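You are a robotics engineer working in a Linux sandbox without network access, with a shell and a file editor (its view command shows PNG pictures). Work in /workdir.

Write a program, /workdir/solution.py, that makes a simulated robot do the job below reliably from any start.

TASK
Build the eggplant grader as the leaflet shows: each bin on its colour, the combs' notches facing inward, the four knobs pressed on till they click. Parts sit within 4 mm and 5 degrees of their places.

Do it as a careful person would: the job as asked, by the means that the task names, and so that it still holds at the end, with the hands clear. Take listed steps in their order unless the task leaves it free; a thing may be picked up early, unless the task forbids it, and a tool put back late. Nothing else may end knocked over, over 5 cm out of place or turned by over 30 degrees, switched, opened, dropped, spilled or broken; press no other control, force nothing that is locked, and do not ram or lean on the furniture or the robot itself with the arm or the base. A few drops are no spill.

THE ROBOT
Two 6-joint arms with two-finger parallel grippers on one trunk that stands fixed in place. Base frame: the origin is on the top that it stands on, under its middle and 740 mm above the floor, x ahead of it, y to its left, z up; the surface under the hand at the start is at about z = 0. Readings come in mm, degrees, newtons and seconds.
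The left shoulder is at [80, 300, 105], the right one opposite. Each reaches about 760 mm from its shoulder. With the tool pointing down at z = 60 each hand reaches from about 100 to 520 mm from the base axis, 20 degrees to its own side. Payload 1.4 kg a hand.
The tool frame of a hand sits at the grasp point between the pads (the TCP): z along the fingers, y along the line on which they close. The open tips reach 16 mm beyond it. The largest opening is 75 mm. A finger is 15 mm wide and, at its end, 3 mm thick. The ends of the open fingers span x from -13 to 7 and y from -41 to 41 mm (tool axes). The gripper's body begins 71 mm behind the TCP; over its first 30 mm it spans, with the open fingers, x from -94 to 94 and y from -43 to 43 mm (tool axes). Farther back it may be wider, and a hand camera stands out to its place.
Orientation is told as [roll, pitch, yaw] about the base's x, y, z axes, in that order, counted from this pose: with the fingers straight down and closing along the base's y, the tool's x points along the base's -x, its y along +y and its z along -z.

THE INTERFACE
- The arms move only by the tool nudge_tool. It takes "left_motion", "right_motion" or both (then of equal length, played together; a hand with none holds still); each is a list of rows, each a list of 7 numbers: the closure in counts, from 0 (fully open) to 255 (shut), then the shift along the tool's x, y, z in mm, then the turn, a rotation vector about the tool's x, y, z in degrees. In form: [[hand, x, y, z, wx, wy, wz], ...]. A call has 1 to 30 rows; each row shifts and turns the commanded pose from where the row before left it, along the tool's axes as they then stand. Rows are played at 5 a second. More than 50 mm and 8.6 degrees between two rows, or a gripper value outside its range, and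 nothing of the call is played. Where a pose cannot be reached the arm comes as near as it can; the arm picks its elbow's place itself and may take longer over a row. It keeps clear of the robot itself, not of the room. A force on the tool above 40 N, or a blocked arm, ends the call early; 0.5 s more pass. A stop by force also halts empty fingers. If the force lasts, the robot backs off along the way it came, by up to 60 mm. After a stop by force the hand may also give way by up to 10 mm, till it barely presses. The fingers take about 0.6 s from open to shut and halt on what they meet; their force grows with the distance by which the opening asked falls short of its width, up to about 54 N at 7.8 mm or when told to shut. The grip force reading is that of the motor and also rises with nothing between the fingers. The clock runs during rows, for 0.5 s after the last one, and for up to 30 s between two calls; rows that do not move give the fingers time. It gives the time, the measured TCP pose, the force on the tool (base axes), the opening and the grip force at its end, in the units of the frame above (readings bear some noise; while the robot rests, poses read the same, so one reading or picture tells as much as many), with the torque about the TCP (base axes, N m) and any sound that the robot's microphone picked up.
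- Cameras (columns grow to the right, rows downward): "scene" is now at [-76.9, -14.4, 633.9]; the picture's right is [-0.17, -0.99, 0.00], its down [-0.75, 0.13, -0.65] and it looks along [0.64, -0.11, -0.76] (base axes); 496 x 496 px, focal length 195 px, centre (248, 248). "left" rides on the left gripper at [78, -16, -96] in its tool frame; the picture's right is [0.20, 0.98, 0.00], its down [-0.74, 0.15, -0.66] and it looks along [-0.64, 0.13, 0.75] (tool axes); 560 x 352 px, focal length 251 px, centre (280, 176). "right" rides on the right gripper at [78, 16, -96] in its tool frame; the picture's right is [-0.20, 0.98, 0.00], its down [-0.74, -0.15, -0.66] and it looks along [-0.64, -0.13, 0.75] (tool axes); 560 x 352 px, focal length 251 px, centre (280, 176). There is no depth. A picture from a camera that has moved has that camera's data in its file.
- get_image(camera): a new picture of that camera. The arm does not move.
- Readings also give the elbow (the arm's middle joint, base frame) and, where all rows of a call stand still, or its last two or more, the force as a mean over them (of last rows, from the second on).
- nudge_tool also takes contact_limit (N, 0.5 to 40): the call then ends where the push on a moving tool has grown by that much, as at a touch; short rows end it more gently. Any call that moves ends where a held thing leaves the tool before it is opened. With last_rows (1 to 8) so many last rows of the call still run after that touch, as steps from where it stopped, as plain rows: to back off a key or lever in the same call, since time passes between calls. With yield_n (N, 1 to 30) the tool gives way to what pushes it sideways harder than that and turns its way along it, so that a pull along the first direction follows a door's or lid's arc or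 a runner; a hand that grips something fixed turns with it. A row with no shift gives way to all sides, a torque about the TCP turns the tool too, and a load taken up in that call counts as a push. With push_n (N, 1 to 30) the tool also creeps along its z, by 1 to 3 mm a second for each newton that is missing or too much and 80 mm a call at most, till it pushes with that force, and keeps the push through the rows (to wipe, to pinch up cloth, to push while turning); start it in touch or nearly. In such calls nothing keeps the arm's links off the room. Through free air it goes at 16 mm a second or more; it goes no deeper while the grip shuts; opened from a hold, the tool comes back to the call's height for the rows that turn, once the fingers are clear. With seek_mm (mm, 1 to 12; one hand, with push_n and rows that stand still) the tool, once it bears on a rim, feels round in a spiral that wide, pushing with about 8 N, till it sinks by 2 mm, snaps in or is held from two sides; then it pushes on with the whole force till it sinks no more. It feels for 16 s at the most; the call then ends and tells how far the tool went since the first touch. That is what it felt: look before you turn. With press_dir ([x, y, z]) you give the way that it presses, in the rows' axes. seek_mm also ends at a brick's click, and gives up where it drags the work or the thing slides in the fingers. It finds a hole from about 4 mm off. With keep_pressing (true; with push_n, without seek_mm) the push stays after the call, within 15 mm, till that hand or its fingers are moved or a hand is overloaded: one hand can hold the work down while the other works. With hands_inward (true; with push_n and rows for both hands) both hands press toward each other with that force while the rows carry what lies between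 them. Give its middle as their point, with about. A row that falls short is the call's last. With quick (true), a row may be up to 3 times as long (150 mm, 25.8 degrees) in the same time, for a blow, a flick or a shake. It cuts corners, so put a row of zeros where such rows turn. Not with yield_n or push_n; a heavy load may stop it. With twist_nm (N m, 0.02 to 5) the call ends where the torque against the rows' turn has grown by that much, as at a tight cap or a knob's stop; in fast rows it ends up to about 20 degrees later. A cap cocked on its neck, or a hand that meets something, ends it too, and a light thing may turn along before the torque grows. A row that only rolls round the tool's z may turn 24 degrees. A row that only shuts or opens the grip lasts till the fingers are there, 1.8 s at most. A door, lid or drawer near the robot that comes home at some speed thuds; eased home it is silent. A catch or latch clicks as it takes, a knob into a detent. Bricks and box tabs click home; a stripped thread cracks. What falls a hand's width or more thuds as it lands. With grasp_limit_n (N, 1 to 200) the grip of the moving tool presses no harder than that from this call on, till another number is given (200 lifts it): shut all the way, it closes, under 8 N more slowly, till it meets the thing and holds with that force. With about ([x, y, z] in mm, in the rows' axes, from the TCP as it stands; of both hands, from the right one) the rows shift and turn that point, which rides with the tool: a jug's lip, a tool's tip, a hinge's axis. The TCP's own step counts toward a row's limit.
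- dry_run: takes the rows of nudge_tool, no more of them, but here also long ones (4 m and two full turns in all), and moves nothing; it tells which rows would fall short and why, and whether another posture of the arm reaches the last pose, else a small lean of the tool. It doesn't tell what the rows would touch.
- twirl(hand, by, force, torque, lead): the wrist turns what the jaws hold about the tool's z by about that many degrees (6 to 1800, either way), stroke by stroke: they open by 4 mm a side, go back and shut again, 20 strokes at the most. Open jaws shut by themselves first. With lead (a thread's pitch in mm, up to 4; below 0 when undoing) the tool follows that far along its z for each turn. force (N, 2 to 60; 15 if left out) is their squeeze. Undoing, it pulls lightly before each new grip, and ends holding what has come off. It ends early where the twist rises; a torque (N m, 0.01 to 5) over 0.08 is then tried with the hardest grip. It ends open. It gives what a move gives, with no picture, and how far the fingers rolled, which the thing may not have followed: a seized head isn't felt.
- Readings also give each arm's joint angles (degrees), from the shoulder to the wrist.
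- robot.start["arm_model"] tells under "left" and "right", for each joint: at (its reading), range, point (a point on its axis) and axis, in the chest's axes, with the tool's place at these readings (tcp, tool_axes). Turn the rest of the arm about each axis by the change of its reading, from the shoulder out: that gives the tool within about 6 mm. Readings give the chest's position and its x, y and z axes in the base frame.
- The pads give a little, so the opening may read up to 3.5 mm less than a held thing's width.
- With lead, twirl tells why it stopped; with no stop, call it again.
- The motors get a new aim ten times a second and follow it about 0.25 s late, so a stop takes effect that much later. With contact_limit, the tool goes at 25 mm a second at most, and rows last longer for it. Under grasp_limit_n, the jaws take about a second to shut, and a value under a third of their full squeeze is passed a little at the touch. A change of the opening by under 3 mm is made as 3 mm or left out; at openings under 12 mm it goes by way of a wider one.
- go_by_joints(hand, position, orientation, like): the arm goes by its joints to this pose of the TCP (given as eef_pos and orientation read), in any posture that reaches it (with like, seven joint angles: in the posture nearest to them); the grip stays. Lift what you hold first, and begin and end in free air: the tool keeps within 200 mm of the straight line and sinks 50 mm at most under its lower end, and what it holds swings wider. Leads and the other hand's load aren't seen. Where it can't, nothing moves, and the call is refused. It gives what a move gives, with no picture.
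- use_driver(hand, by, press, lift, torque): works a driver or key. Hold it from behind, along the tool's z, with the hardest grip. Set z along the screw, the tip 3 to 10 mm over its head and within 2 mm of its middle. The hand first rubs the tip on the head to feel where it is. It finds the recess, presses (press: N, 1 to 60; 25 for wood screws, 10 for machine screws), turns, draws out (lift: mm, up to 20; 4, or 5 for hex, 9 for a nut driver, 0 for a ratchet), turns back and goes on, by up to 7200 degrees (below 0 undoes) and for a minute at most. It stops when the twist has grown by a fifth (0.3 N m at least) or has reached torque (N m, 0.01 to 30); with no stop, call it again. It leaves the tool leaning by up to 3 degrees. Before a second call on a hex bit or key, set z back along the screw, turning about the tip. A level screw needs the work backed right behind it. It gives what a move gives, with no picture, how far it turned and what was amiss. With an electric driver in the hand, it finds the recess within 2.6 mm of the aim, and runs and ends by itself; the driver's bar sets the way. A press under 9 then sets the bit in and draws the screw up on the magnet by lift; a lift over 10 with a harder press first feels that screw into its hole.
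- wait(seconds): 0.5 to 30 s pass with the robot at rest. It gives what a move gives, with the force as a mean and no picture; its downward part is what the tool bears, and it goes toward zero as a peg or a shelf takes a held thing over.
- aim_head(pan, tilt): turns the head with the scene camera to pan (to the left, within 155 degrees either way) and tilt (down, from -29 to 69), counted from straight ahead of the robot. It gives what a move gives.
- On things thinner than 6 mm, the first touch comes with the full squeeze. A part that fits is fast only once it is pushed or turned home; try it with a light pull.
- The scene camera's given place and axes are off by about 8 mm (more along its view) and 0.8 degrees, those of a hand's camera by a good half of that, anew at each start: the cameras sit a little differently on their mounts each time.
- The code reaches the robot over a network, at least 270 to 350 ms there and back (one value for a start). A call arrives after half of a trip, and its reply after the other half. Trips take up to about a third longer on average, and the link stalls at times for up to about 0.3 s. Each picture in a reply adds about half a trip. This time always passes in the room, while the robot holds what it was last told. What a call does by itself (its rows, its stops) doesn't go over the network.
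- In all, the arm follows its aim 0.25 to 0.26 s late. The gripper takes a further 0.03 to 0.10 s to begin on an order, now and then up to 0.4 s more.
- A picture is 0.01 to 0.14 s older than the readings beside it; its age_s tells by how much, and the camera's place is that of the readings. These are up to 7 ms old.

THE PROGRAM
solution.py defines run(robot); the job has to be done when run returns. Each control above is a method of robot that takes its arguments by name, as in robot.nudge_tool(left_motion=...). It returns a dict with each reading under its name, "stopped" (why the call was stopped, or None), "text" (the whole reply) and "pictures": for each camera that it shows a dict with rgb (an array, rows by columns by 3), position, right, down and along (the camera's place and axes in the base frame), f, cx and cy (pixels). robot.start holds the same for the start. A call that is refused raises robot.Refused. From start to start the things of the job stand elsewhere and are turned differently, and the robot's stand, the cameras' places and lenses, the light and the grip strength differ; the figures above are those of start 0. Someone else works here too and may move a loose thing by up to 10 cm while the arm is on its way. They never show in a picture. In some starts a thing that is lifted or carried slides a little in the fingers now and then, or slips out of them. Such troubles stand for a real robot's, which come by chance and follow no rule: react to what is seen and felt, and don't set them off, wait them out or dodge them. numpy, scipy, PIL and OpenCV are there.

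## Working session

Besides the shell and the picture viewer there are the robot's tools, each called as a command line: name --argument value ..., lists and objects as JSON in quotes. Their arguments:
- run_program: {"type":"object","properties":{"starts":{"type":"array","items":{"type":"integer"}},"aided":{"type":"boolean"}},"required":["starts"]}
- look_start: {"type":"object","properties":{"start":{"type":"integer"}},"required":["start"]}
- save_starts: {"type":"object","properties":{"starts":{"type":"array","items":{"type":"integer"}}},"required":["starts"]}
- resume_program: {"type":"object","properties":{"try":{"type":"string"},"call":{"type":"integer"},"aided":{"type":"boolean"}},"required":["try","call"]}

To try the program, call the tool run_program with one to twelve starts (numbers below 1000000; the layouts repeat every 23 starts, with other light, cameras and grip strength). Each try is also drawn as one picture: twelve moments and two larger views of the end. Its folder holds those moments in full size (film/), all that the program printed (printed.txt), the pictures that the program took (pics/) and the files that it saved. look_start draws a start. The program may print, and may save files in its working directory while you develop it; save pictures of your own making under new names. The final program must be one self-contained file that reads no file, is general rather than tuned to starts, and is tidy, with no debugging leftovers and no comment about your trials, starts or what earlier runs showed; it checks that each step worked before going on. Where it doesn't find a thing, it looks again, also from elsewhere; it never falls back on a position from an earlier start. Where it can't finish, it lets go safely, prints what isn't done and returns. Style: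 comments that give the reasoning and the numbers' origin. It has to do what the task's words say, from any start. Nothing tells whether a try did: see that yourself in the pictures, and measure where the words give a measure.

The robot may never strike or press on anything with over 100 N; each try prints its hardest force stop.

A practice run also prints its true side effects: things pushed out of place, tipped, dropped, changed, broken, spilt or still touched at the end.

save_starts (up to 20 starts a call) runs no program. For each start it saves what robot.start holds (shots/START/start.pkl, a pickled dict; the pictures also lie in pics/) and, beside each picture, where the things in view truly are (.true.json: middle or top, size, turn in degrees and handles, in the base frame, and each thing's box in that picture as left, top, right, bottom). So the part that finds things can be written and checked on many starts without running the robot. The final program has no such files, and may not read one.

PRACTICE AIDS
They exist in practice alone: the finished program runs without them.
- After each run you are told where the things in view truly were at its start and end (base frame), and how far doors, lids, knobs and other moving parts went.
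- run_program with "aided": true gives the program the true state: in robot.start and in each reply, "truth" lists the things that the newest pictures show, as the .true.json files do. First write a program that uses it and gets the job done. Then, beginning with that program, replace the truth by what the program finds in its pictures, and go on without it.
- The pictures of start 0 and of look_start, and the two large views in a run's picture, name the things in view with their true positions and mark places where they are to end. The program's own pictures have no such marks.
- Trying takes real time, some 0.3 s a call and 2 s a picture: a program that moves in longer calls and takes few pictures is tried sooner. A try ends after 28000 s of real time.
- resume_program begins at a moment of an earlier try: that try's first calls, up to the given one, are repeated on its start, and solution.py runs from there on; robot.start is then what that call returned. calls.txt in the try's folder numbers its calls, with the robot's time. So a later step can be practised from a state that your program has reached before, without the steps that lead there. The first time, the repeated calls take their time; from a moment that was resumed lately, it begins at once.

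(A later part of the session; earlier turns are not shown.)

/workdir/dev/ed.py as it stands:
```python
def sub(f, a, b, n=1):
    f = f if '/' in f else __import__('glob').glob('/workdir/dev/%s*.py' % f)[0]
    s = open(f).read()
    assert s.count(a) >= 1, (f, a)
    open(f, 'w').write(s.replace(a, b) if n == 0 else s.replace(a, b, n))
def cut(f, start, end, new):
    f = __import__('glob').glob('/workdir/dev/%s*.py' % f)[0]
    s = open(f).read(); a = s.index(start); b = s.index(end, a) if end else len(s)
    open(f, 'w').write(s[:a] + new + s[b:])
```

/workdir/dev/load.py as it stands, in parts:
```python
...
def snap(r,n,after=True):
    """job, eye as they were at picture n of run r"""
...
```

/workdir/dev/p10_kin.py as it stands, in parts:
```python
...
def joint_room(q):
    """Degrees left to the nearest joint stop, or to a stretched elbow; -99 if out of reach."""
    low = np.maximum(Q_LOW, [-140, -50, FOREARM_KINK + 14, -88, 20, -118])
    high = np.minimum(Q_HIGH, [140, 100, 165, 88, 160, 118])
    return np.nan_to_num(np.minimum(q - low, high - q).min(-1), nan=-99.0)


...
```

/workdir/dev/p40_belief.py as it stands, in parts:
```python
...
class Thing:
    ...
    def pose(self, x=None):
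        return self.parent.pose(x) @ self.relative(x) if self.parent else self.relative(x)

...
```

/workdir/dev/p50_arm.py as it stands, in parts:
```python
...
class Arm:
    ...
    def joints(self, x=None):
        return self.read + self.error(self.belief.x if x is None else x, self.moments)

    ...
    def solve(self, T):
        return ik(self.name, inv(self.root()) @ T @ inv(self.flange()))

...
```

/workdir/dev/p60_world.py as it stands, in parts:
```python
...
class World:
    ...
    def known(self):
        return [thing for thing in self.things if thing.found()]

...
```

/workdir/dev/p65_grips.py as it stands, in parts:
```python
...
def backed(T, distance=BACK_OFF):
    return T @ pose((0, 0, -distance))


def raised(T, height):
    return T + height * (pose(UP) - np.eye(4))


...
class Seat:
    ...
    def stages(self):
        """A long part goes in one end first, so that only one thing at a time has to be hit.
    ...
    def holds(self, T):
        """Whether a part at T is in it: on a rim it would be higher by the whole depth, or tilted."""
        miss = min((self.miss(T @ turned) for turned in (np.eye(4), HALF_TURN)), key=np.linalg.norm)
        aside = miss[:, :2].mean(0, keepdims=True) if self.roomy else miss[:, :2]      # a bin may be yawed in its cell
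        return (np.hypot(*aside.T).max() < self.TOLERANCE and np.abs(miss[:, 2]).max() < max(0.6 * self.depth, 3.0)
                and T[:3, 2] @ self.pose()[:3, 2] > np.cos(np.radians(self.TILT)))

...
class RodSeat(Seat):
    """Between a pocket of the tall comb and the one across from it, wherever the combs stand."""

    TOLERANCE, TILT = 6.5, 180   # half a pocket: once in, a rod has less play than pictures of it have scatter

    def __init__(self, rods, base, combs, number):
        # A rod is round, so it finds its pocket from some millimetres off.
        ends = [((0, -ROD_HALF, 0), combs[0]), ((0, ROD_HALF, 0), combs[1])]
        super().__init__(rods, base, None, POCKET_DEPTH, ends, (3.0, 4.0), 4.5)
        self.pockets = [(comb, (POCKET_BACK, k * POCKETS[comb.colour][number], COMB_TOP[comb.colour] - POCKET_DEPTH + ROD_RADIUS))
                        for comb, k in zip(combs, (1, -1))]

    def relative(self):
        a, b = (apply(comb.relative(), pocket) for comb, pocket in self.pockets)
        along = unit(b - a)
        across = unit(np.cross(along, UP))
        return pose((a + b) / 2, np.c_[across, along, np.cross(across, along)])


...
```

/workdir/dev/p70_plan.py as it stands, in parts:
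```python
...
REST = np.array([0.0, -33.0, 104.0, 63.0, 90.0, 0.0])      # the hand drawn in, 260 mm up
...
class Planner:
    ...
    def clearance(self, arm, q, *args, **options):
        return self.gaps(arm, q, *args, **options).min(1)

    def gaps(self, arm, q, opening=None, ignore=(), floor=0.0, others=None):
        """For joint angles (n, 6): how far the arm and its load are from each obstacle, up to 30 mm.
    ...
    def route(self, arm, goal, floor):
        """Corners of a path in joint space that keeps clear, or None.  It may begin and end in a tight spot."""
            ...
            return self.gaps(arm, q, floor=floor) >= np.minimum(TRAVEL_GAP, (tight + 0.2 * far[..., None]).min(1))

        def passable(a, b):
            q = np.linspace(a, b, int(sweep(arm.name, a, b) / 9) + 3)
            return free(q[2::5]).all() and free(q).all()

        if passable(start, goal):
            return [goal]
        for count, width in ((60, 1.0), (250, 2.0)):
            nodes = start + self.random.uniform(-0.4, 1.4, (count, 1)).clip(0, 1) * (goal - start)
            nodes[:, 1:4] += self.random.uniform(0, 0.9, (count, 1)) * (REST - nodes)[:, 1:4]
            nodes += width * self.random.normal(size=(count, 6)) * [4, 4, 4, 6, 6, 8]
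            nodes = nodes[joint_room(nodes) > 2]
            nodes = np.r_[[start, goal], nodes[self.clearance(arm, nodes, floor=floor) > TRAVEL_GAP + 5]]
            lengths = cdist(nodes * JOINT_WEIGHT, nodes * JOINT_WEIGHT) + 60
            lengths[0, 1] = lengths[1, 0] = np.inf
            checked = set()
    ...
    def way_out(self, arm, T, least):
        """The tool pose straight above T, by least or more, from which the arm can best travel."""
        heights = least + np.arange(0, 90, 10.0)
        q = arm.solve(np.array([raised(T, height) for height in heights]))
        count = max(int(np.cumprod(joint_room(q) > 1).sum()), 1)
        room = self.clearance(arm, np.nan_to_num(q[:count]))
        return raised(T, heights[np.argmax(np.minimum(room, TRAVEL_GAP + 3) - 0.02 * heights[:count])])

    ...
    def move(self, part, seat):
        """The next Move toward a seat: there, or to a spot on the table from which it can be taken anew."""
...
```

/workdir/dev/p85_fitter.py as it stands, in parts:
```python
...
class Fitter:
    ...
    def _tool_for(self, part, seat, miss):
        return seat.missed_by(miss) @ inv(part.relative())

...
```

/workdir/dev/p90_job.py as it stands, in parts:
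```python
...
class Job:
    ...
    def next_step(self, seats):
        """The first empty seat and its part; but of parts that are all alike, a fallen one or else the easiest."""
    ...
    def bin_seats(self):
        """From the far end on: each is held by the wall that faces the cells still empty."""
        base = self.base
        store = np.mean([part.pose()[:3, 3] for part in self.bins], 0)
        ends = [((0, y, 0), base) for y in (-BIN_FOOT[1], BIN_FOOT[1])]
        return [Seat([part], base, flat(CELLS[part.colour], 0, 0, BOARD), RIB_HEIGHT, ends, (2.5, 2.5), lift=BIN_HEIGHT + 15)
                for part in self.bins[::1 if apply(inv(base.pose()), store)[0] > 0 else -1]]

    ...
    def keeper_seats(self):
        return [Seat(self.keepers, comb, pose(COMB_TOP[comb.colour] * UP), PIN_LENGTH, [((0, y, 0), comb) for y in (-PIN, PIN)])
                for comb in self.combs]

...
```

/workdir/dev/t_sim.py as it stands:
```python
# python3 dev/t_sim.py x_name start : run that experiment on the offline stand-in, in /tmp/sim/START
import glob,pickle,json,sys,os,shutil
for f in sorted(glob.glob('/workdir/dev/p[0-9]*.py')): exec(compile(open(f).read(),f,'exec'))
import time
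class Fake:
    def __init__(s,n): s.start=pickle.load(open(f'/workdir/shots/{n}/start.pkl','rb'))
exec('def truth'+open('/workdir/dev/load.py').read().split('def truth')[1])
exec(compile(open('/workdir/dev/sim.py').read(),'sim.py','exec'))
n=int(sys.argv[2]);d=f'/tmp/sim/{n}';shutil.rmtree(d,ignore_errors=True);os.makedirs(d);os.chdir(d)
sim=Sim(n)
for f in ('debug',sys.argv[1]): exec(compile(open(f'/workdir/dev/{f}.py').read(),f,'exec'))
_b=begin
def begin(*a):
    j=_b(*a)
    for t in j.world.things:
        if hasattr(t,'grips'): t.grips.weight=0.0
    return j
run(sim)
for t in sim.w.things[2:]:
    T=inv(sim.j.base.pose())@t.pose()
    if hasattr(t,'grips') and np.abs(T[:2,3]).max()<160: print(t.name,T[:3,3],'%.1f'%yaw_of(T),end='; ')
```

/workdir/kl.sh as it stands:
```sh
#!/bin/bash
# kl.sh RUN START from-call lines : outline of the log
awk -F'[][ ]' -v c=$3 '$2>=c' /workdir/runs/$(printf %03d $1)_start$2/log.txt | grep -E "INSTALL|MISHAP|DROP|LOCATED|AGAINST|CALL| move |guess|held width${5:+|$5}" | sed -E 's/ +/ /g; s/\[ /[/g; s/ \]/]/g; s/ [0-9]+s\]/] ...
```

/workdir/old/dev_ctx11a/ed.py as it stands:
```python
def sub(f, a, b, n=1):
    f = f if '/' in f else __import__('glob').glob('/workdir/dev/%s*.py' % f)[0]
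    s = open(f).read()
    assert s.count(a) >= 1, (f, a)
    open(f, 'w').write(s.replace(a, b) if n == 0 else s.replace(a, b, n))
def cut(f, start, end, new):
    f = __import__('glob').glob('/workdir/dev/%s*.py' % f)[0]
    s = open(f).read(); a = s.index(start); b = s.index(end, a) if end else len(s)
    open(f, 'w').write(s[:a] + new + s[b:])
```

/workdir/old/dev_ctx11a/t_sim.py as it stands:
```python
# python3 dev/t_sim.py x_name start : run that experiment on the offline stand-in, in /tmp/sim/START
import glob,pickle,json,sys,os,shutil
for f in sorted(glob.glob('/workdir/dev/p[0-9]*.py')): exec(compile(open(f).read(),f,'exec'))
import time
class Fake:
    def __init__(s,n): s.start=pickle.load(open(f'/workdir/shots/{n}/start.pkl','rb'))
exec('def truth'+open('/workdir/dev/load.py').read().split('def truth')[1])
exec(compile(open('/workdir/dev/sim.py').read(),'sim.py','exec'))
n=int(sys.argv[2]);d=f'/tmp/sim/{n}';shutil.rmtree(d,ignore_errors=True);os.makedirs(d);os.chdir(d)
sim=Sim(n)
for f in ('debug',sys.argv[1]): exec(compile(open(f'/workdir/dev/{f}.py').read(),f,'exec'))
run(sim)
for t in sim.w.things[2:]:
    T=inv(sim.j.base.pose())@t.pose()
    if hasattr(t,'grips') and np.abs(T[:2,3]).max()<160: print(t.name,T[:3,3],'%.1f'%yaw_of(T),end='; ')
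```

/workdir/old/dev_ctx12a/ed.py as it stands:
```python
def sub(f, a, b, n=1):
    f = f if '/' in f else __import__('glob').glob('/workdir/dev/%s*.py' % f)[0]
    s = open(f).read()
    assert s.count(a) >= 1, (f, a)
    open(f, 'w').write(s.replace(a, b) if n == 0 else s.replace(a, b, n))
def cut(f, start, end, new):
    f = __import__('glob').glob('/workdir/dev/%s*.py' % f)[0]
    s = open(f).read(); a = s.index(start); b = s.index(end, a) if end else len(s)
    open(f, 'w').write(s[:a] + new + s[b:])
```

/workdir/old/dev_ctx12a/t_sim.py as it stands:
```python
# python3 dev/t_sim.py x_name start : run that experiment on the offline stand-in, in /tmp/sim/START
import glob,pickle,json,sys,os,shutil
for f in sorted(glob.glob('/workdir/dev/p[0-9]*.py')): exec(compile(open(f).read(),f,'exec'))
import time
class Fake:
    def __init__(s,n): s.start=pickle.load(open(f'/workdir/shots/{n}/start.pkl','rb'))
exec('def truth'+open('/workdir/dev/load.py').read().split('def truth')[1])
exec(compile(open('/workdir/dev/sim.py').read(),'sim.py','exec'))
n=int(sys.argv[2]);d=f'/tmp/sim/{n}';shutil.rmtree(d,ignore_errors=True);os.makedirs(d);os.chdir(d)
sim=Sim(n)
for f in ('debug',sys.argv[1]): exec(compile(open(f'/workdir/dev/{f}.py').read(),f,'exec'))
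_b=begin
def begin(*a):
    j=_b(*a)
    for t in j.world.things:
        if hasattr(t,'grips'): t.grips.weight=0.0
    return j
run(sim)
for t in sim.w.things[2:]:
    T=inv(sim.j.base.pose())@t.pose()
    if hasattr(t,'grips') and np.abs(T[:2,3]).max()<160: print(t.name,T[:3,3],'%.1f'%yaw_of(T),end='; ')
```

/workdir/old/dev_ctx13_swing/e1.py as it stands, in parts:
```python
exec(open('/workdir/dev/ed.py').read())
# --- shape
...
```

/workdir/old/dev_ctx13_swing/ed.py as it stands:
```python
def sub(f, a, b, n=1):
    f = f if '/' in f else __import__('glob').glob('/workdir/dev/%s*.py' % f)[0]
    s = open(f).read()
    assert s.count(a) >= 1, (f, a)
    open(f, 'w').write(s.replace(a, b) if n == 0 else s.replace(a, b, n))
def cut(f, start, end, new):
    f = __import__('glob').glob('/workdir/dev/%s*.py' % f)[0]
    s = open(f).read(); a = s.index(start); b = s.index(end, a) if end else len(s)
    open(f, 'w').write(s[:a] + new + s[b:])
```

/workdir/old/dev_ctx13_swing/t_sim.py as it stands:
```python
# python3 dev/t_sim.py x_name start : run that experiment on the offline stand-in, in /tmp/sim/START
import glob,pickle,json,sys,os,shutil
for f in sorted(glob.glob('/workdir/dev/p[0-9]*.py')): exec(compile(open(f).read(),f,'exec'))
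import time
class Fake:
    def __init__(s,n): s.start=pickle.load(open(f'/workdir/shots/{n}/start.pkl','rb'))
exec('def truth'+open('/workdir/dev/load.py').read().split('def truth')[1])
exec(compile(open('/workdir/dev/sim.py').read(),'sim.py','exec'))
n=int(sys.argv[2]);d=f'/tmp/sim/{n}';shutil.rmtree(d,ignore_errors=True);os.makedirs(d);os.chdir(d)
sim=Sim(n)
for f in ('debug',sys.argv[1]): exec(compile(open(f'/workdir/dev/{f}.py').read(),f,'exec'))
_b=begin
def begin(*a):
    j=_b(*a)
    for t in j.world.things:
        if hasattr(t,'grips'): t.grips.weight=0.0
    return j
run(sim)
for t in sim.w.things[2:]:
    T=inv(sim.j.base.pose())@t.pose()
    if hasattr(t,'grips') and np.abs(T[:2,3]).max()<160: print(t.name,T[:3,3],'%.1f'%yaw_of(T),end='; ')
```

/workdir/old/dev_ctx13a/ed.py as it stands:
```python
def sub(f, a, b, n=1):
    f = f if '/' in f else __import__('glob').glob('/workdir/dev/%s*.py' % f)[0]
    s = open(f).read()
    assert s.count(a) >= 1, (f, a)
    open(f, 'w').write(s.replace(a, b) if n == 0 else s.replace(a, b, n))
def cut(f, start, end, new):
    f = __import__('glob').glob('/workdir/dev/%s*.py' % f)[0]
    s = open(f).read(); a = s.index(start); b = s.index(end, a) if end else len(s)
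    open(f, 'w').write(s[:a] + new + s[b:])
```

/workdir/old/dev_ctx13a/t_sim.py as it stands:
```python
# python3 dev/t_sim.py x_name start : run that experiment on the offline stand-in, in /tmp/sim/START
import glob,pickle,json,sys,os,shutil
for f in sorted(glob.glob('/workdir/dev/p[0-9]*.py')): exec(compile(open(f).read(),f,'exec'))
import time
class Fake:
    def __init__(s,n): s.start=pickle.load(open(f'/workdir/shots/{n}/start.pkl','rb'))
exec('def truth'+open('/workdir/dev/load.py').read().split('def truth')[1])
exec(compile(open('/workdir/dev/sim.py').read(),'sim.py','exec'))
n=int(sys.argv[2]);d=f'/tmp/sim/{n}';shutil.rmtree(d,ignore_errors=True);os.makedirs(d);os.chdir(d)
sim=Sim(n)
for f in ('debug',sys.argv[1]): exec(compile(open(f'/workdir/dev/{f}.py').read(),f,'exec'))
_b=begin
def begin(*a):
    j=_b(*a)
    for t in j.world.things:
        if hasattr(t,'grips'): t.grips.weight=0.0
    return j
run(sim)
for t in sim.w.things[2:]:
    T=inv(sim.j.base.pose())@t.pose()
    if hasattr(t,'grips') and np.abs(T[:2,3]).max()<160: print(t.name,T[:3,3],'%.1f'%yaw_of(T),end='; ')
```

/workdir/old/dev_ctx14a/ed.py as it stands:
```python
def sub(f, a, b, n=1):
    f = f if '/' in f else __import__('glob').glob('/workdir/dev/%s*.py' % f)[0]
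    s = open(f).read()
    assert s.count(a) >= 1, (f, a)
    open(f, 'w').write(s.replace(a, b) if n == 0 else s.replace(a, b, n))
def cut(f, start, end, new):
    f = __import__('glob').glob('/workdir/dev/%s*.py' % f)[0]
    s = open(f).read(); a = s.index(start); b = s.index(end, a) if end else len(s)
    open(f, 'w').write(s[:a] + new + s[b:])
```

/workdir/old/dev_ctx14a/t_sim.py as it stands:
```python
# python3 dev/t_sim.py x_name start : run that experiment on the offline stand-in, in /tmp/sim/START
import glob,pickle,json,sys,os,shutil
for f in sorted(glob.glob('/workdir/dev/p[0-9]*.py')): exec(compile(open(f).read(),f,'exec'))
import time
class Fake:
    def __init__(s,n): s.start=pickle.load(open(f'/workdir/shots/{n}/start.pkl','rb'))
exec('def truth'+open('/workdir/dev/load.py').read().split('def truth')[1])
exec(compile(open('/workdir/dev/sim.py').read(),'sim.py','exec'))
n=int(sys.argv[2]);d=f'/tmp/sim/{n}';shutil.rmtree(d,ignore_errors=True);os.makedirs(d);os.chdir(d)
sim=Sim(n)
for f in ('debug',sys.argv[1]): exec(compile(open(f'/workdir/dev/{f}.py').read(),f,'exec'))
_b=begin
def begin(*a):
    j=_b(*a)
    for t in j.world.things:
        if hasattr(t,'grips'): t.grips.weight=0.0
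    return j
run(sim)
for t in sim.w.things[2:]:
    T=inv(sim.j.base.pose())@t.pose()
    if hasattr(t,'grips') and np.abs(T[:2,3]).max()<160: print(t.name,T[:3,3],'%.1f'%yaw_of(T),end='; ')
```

View /workdir/v/a.png

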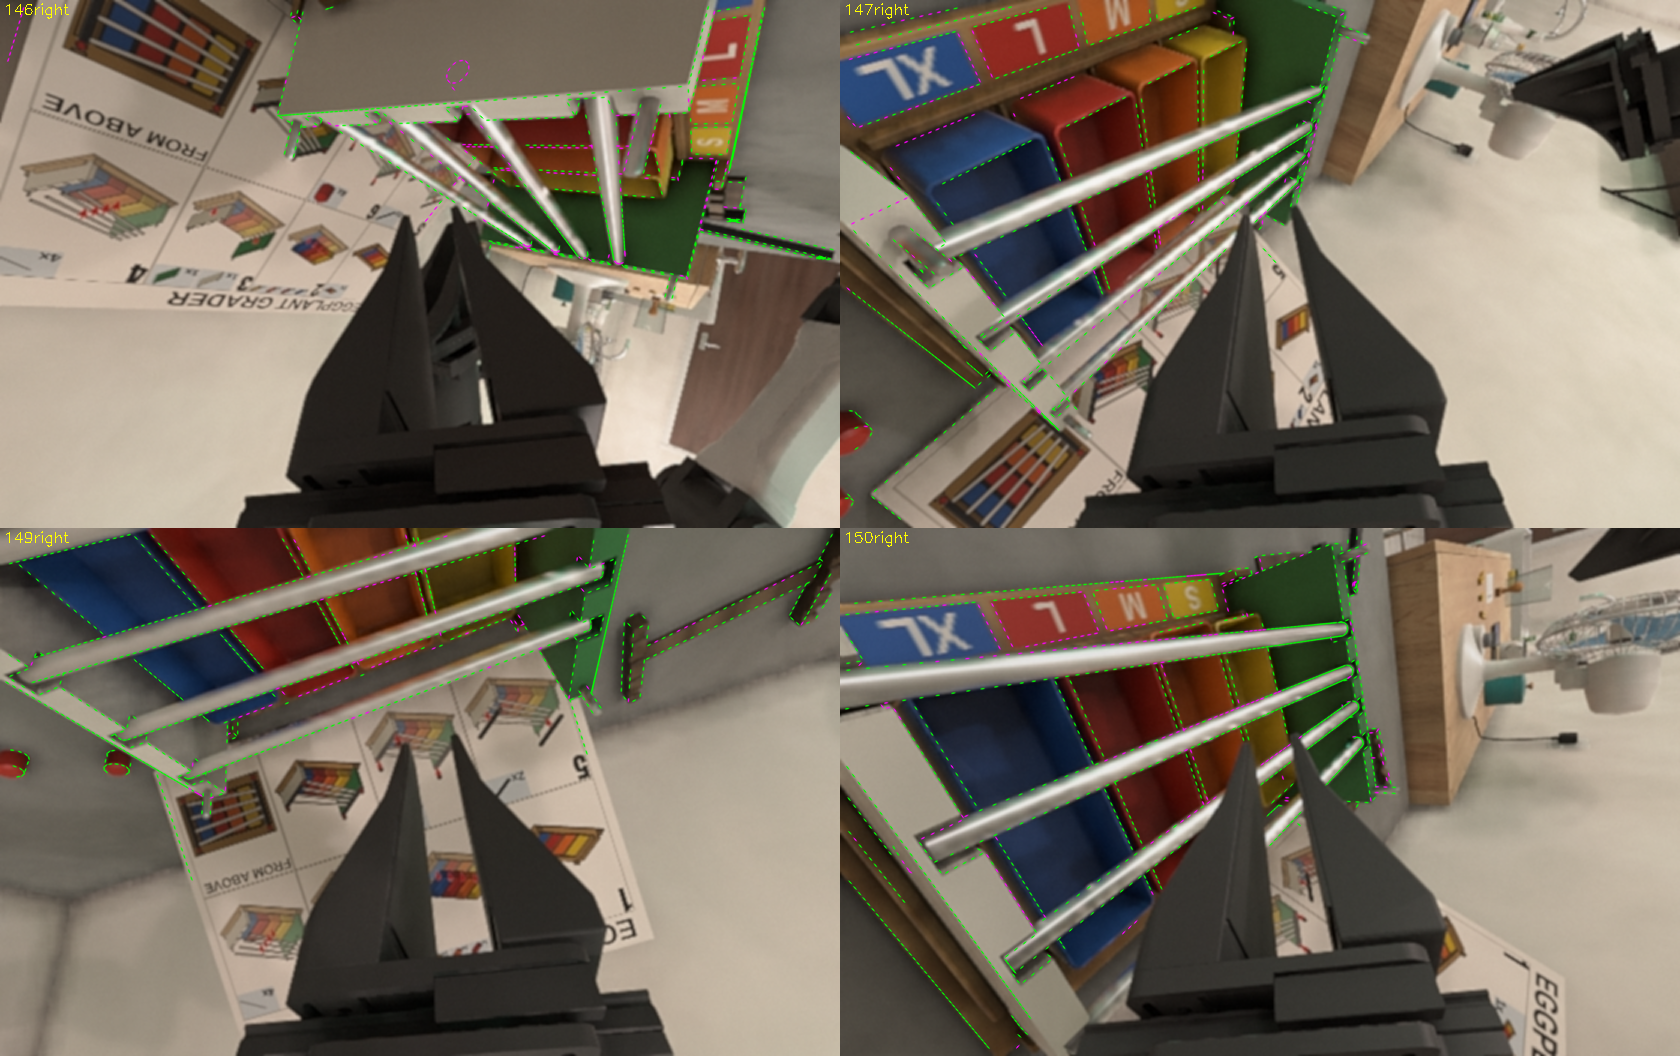

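```bash
cd /workdir && export OMP_NUM_THREADS=1; cat > /tmp/e4.py <<'EOF'
exec(open('/workdir/dev/ed.py').read())
sub('p65',"    TOLERANCE, TILT = 6.5, 180   # half a pocket: once in, a rod has less play than pictures of it have scatter\n",
"""    # Once in, a rod has less play than pictures of it have scatter.  So it may seem off by half a pocket,
    # and lengthwise by a whole one: if it were, an end would be too high or too low.
    TOLERANCE, TILT = (6.5, 13.0), 180
""")
sub('p65',"np.hypot(*aside.T).max() < self.TOLERANCE and","np.hypot(*(aside / self.TOLERANCE).T).max() < 1 and")
EOF
python3 /tmp/e4.py; for x in "121 88 112" "130 478 500" "118 350 360"; do set -- $x; echo == $1; awk -F'[][ ]' -v a=$2 -v b=$3 '$2>=a && $2<=b' runs/037_start$1/log.txt | grep -E "INSTALL| move |route|MISHAP|held" | sed -E 's/ +/ /g; s/ [0-9]+s\]/]/' | uniq -c | cut -c1-130 | head -16; done
```

```text
== 121
      1 [89 p31] INSTALL orange bin [ 205.7 -325. 0. ] -> [300.8 -71.6 11.9]
      1 [89 p31] move right cost 2.0 direct lean 2 grasp [ 10. -73.8 30. ] lean 2
      1 [90 p31] route right 1 [ 270.3 -332.6 82.4]
      1 [97 p33] held width 2.1 [-0.1 0.5 -1.2 -0.2 0.1 0.2]
      5 [99 p34] route right None [214.5 -83.5 113.2]
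      1 [99 p34] MISHAP no free way for the right arm
      1 [100 p34] route right 3 [ 286.3 -333.2 54.9]
== 130
      1 [480 p151] route left 1 [290.6 300. 264.3]
      1 [481 p151] route right 1 [ 349. -197. 217.7]
      1 [483 p152] route right 1 [ 456.3 -193. 158.1]
      1 [485 p153] INSTALL keeper bar [245.3 406.3 0.3] -> [382.4 24.9 117.4]
      1 [485 p153] move left cost 4.7 direct lean 30 grasp [ 0. -30. 10.] lean 30
      1 [485 p153] route right 1 [ 290.6 -300. 264.3]
      5 [487 p153] route left None [248. 413.7 54.6]
      1 [487 p153] MISHAP no free way for the left arm
      1 [487 p153] INSTALL keeper bar [245.3 406.3 0.3] -> [382.4 24.9 117.4]
      1 [487 p153] move left cost 7.7 direct lean 23 grasp [ 0. -15. 10.] lean 22
      1 [487 p153] route left None [240. 410.4 57.9]
      1 [487 p153] route left 2 [240. 410.4 57.9]
      1 [487 p153] route right 1 [ 290.6 -300. 264.3]
      1 [496 p155] held width 15.2 [ 2.3 -0.8 -0.4 -0.1 0. 0. ]
      1 [498 p156] route left 1 [397.7 31.4 171.9]
      1 [500 p157] route right 1 [354. -99.6 178.4]
== 118
      1 [352 p114] route right 1 [ 186.7 -191.2 185.2]
```

```bash
cd /workdir && export OMP_NUM_THREADS=1; cat > /tmp/t2.py <<'EOF'
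exec(open('/workdir/dev/load.py').read())
def names(w,arm): return ['floor','wall']+[t.name for t in w.known() if t.parent is not arm]+['body','other']
j,eye=snap('37_121',34);w=j.world;pl=j.planner;arm=w.arms[1];part=arm.held
seat=[s for s in j.bin_seats() if s.parts[0] is part][0]
above=j.fitter._tool_for(part,seat,seat.stages()[0].hover[:1]*[0,0,1])
goal=arm.solve(pl.way_out(arm,above,16));print(goal,arm.joints())
for q in (arm.joints(),goal):
    g=pl.gaps(arm,q,floor=35)[0];print([(n,round(x,1)) for n,x in zip(names(w,arm),g) if x<29])
for k in range(6):
    t=time.time();r=pl.route(arm,goal,35);print(r and len(r),'%.0fs'%(time.time()-t),end='; ')
print()
j,eye=snap('37_130',153);w=j.world;pl=j.planner;arm=w.arms[0];w.arms[1].read=REST.copy()
part,seat=j.next_step(j.keeper_seats());m=pl.move(part,seat);arm.width=34
goal=arm.solve(backed(part.pose()@m.grasp));print(goal,arm.joints(),m.cost)
for q in (arm.joints(),goal):
    g=pl.gaps(arm,q,floor=35)[0];print([(n,round(x,1)) for n,x in zip(names(w,arm),g) if x<29])
for k in range(6):
    t=time.time();r=pl.route(arm,goal,35);print(r and len(r),'%.0fs'%(time.time()-t),end='; ')
EOF
python3 /tmp/t2.py | sed 's/np.float64//g' | cut -c1-200; ./kl.sh 37 121 99 8
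```

```text
[ 60.16   5.22 101.72  71.49  91.28 -30.87] [-20.38  -8.27 125.6   65.72  90.76  80.92]
[('floor', (-6.6)), ('base', (24.5)), ('body', (2.8))]
[('yellow bin', (23.3))]
None 1s; None 1s; None 1s; 2 1s; None 1s; None 1s; 
[ 31.47 -20.4  139.51  31.95  94.15   8.07] [  0.12 -32.95 103.63  63.3   90.38   0.2 ] 4.644098709366468
[]
[('floor', (4.9)), ('wall', (23.5)), ('keeper bar', (27.3)), ('body', (13.8))]
1 0s; 1 0s; 1 0s; 1 0s; 1 0s; 1 0s; 
[99 p34] MISHAP no free way for the right arm
[119 p40] guess 0.41 [43 41] [224.8 -328.8 17.4] yaw 81 up [0. 0. 10.]
[121 p41] guess 0.41 [46 39 41] [225.6 -328.9 18.3] yaw 81 up [0. 0. 10.]
[124 p42] guess 0.40 [46 39 40 38] [225.6 -328.7 18.3] yaw 81 up [0. 0. 10.]
[126 p43] guess 0.39 [46 38 40 37 40] [225.8 -328.7 18.4] yaw 81 up [0. 0. 10.]
[128 p44] guess 0.38 [38 40 37 39 39] [225.8 -328.7 18.8] yaw 81 up [0. 0. 10.]
[131 p45] guess 0.39 [40 39 38 39 45] [225.7 -328.4 18.8] yaw 81 up [0. 0. 10.]
[131 p45] LOCATED orange bin TRUE [223.7 -78.9 20.] z[0.0, 40.0] tilt 0
```

```bash
cd /workdir && export OMP_NUM_THREADS=1; cat > /tmp/t2.py <<'EOF'
exec(open('/workdir/dev/load.py').read())
def names(w,arm): return ['floor','wall']+[t.name for t in w.known() if t.parent is not arm]+['body','other']
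j,eye=snap('37_121',34);w=j.world;pl=j.planner;arm=w.arms[1];part=arm.held
seat=[s for s in j.bin_seats() if s.parts[0] is part][0]
above=j.fitter._tool_for(part,seat,seat.stages()[0].hover[:1]*[0,0,1])
goal=arm.solve(pl.way_out(arm,above,16))
tools = np.array([raised(backed(arm.pose(), back), up) for up in (0, 30) for back in (0, 30)])
q=arm.solve(tools);print(pl.clearance(arm,q),joint_room(q))
q=np.linspace(arm.joints(),goal,12);g=pl.gaps(arm,q,floor=35);print(g.min(1),[names(w,arm)[i] for i in g.argmin(1)])
print(g[:,-2])
for k in range(10):
    t=time.time();r=pl.route(arm,goal,35);print(r and len(r),'%.0fs'%(time.time()-t),end='; ')
EOF
python3 /tmp/t2.py | sed 's/np.float64//g' | cut -c1-200; sed -i 's/for count, width in ((60, 1.0), (250, 2.0)):/for count, width in ((60, 1.0), (250, 2.0), (500, 3.0)):/' dev/p70_plan.py;  python3 /tmp/t2.py | tail -1
```

```text
[2.85 2.54 2.42 2.62] [22.28 15.23 15.18  8.36]
[-6.63 -2.67  1.26  5.24  9.31 13.49 17.72 21.98 26.34 30.   30.   23.25] ['floor', 'floor', 'floor', 'floor', 'floor', 'floor', 'floor', 'floor', 'floor', 'floor', 'floor', 'yellow bin']
[ 2.85  2.75  3.88 20.82 30.   30.   30.   30.   30.   30.   30.   30.  ]
None 1s; None 2s; None 1s; 2 1s; None 1s; None 1s; None 1s; 2 0s; None 1s; 2 1s; 
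2 1s; 2 2s; 2 2s; 2 2s; 2 0s; 2 1s; 2 1s; None 3s; None 3s; 2 0s; 
```

```bash
cd /workdir && ls && cat build.sh && wc -l dev/p[0-9]*.py && df -h . | tail -1
```

```text
__pycache__
build.sh
dev
kl.sh
lg.sh
mont.py
old
pics
runs
shots
showtruth.py
showtruth2.py
solution.py
st.sh
start0
v
#!/bin/bash
# build.sh            -> final solution.py;  build.sh x_name -> with debug layer and that experiment's run()
cd /workdir
if [ -z "$1" ]; then cat dev/p[0-9]*.py > solution.py; else cat dev/p[0-9]*.py dev/debug.py dev/$1.py > solution.py; fi
python3 -m py_compile solution.py && wc -l solution.py
   194 dev/p10_kin.py
   175 dev/p20_shapes.py
   249 dev/p25_parts.py
   338 dev/p30_vision.py
   202 dev/p40_belief.py
   244 dev/p50_arm.py
   325 dev/p60_world.py
   101 dev/p62_fallen.py
   214 dev/p65_grips.py
   306 dev/p70_plan.py
   218 dev/p80_survey.py
   299 dev/p85_fitter.py
   174 dev/p90_job.py
  3039 total
/dev/vda        252G   38G   44G  46% /
```

```bash
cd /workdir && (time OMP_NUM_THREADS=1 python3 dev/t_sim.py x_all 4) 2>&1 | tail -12
```

```text
DONE [] calls 612 pics 210 clicks 4 179s
yellow bin [-91.    0.2  12.7] -0.1; orange bin [-30.9   0.1  12.7] -0.1; red bin [30.9 -0.2 12.1] 180.0; blue bin [91.3  0.1 12. ] -0.1; green comb [-139.3   -0.6   11.6] 0.1; white comb [138.8  -0.7  12.5] 179.8; rod [  0.1 -20.9  97.7] 88.5; rod [-0.2 59.3 98.8] 95.8; rod [  0.7 -62.   98. ] 83.1; rod [-0.2 20.7 99. ] 92.6; keeper bar [-139.4   -0.8  117. ] 0.0; keeper bar [138.8  -0.5  92.5] 179.8; knob [-139.2  -95.5  131.9] 29.2; knob [-139.4   94.1  130.6] 64.1; knob [140.2  93.8 106.4] -60.7; knob [138.6 -94.2 107.6] -20.6; 
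real	3m1.111s
user	2m56.777s
sys	0m5.402s
```

```bash
cd /workdir && ./build.sh && python3 - <<'E'
import ast,re
src=open('solution.py').read()
t=ast.parse(src)
names=set()
defs=[]
for n in ast.walk(t):
    if isinstance(n,(ast.FunctionDef,ast.ClassDef)): defs.append(n.name)
for n in t.body:
    if isinstance(n,ast.Assign):
        for x in ast.walk(n.targets[0]):
            if isinstance(x,ast.Name): defs.append(x.id)
    if isinstance(n,(ast.Import,ast.ImportFrom)):
        for a in n.names: defs.append((a.asname or a.name).split('.')[0])
for c in [n for n in t.body if isinstance(n,ast.ClassDef)]:
    for n in c.body:
        if isinstance(n,ast.Assign):
            for x in ast.walk(n.targets[0]):
                if isinstance(x,ast.Name): defs.append(x.id)
for d in sorted(set(defs)):
    if len(re.findall(r'\b'+re.escape(d)+r'\b',src))<2: print('unused',d)
print('long lines',sum(len(l)>120 for l in src.splitlines()), max(len(l) for l in src.splitlines()))
E
grep -n -i -E "\b(run [0-9]|start [0-9]|trial|earlier run|truth|debug|open\(|pickle|aided|layout)" solution.py | head -20; grep -n "print(" solution.py
```

```text
3039 solution.py
unused run
long lines 22 135
903:    def footprint(paint, heights):
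912:    maps = [[footprint(paint, tuple(round(p[2] + z) for z in heights)) for p in pair] for paint, heights, *pair in marks]
2616:                print(f"the {seat.part.name} is not in its place")
2976:                print(f"{mishap}; trying anew")
3037:        print(f"giving up: {mishap}")
3039:    print("not built in: " + ", ".join(job.left_over()) if job.left_over() else "the grader is built")
```

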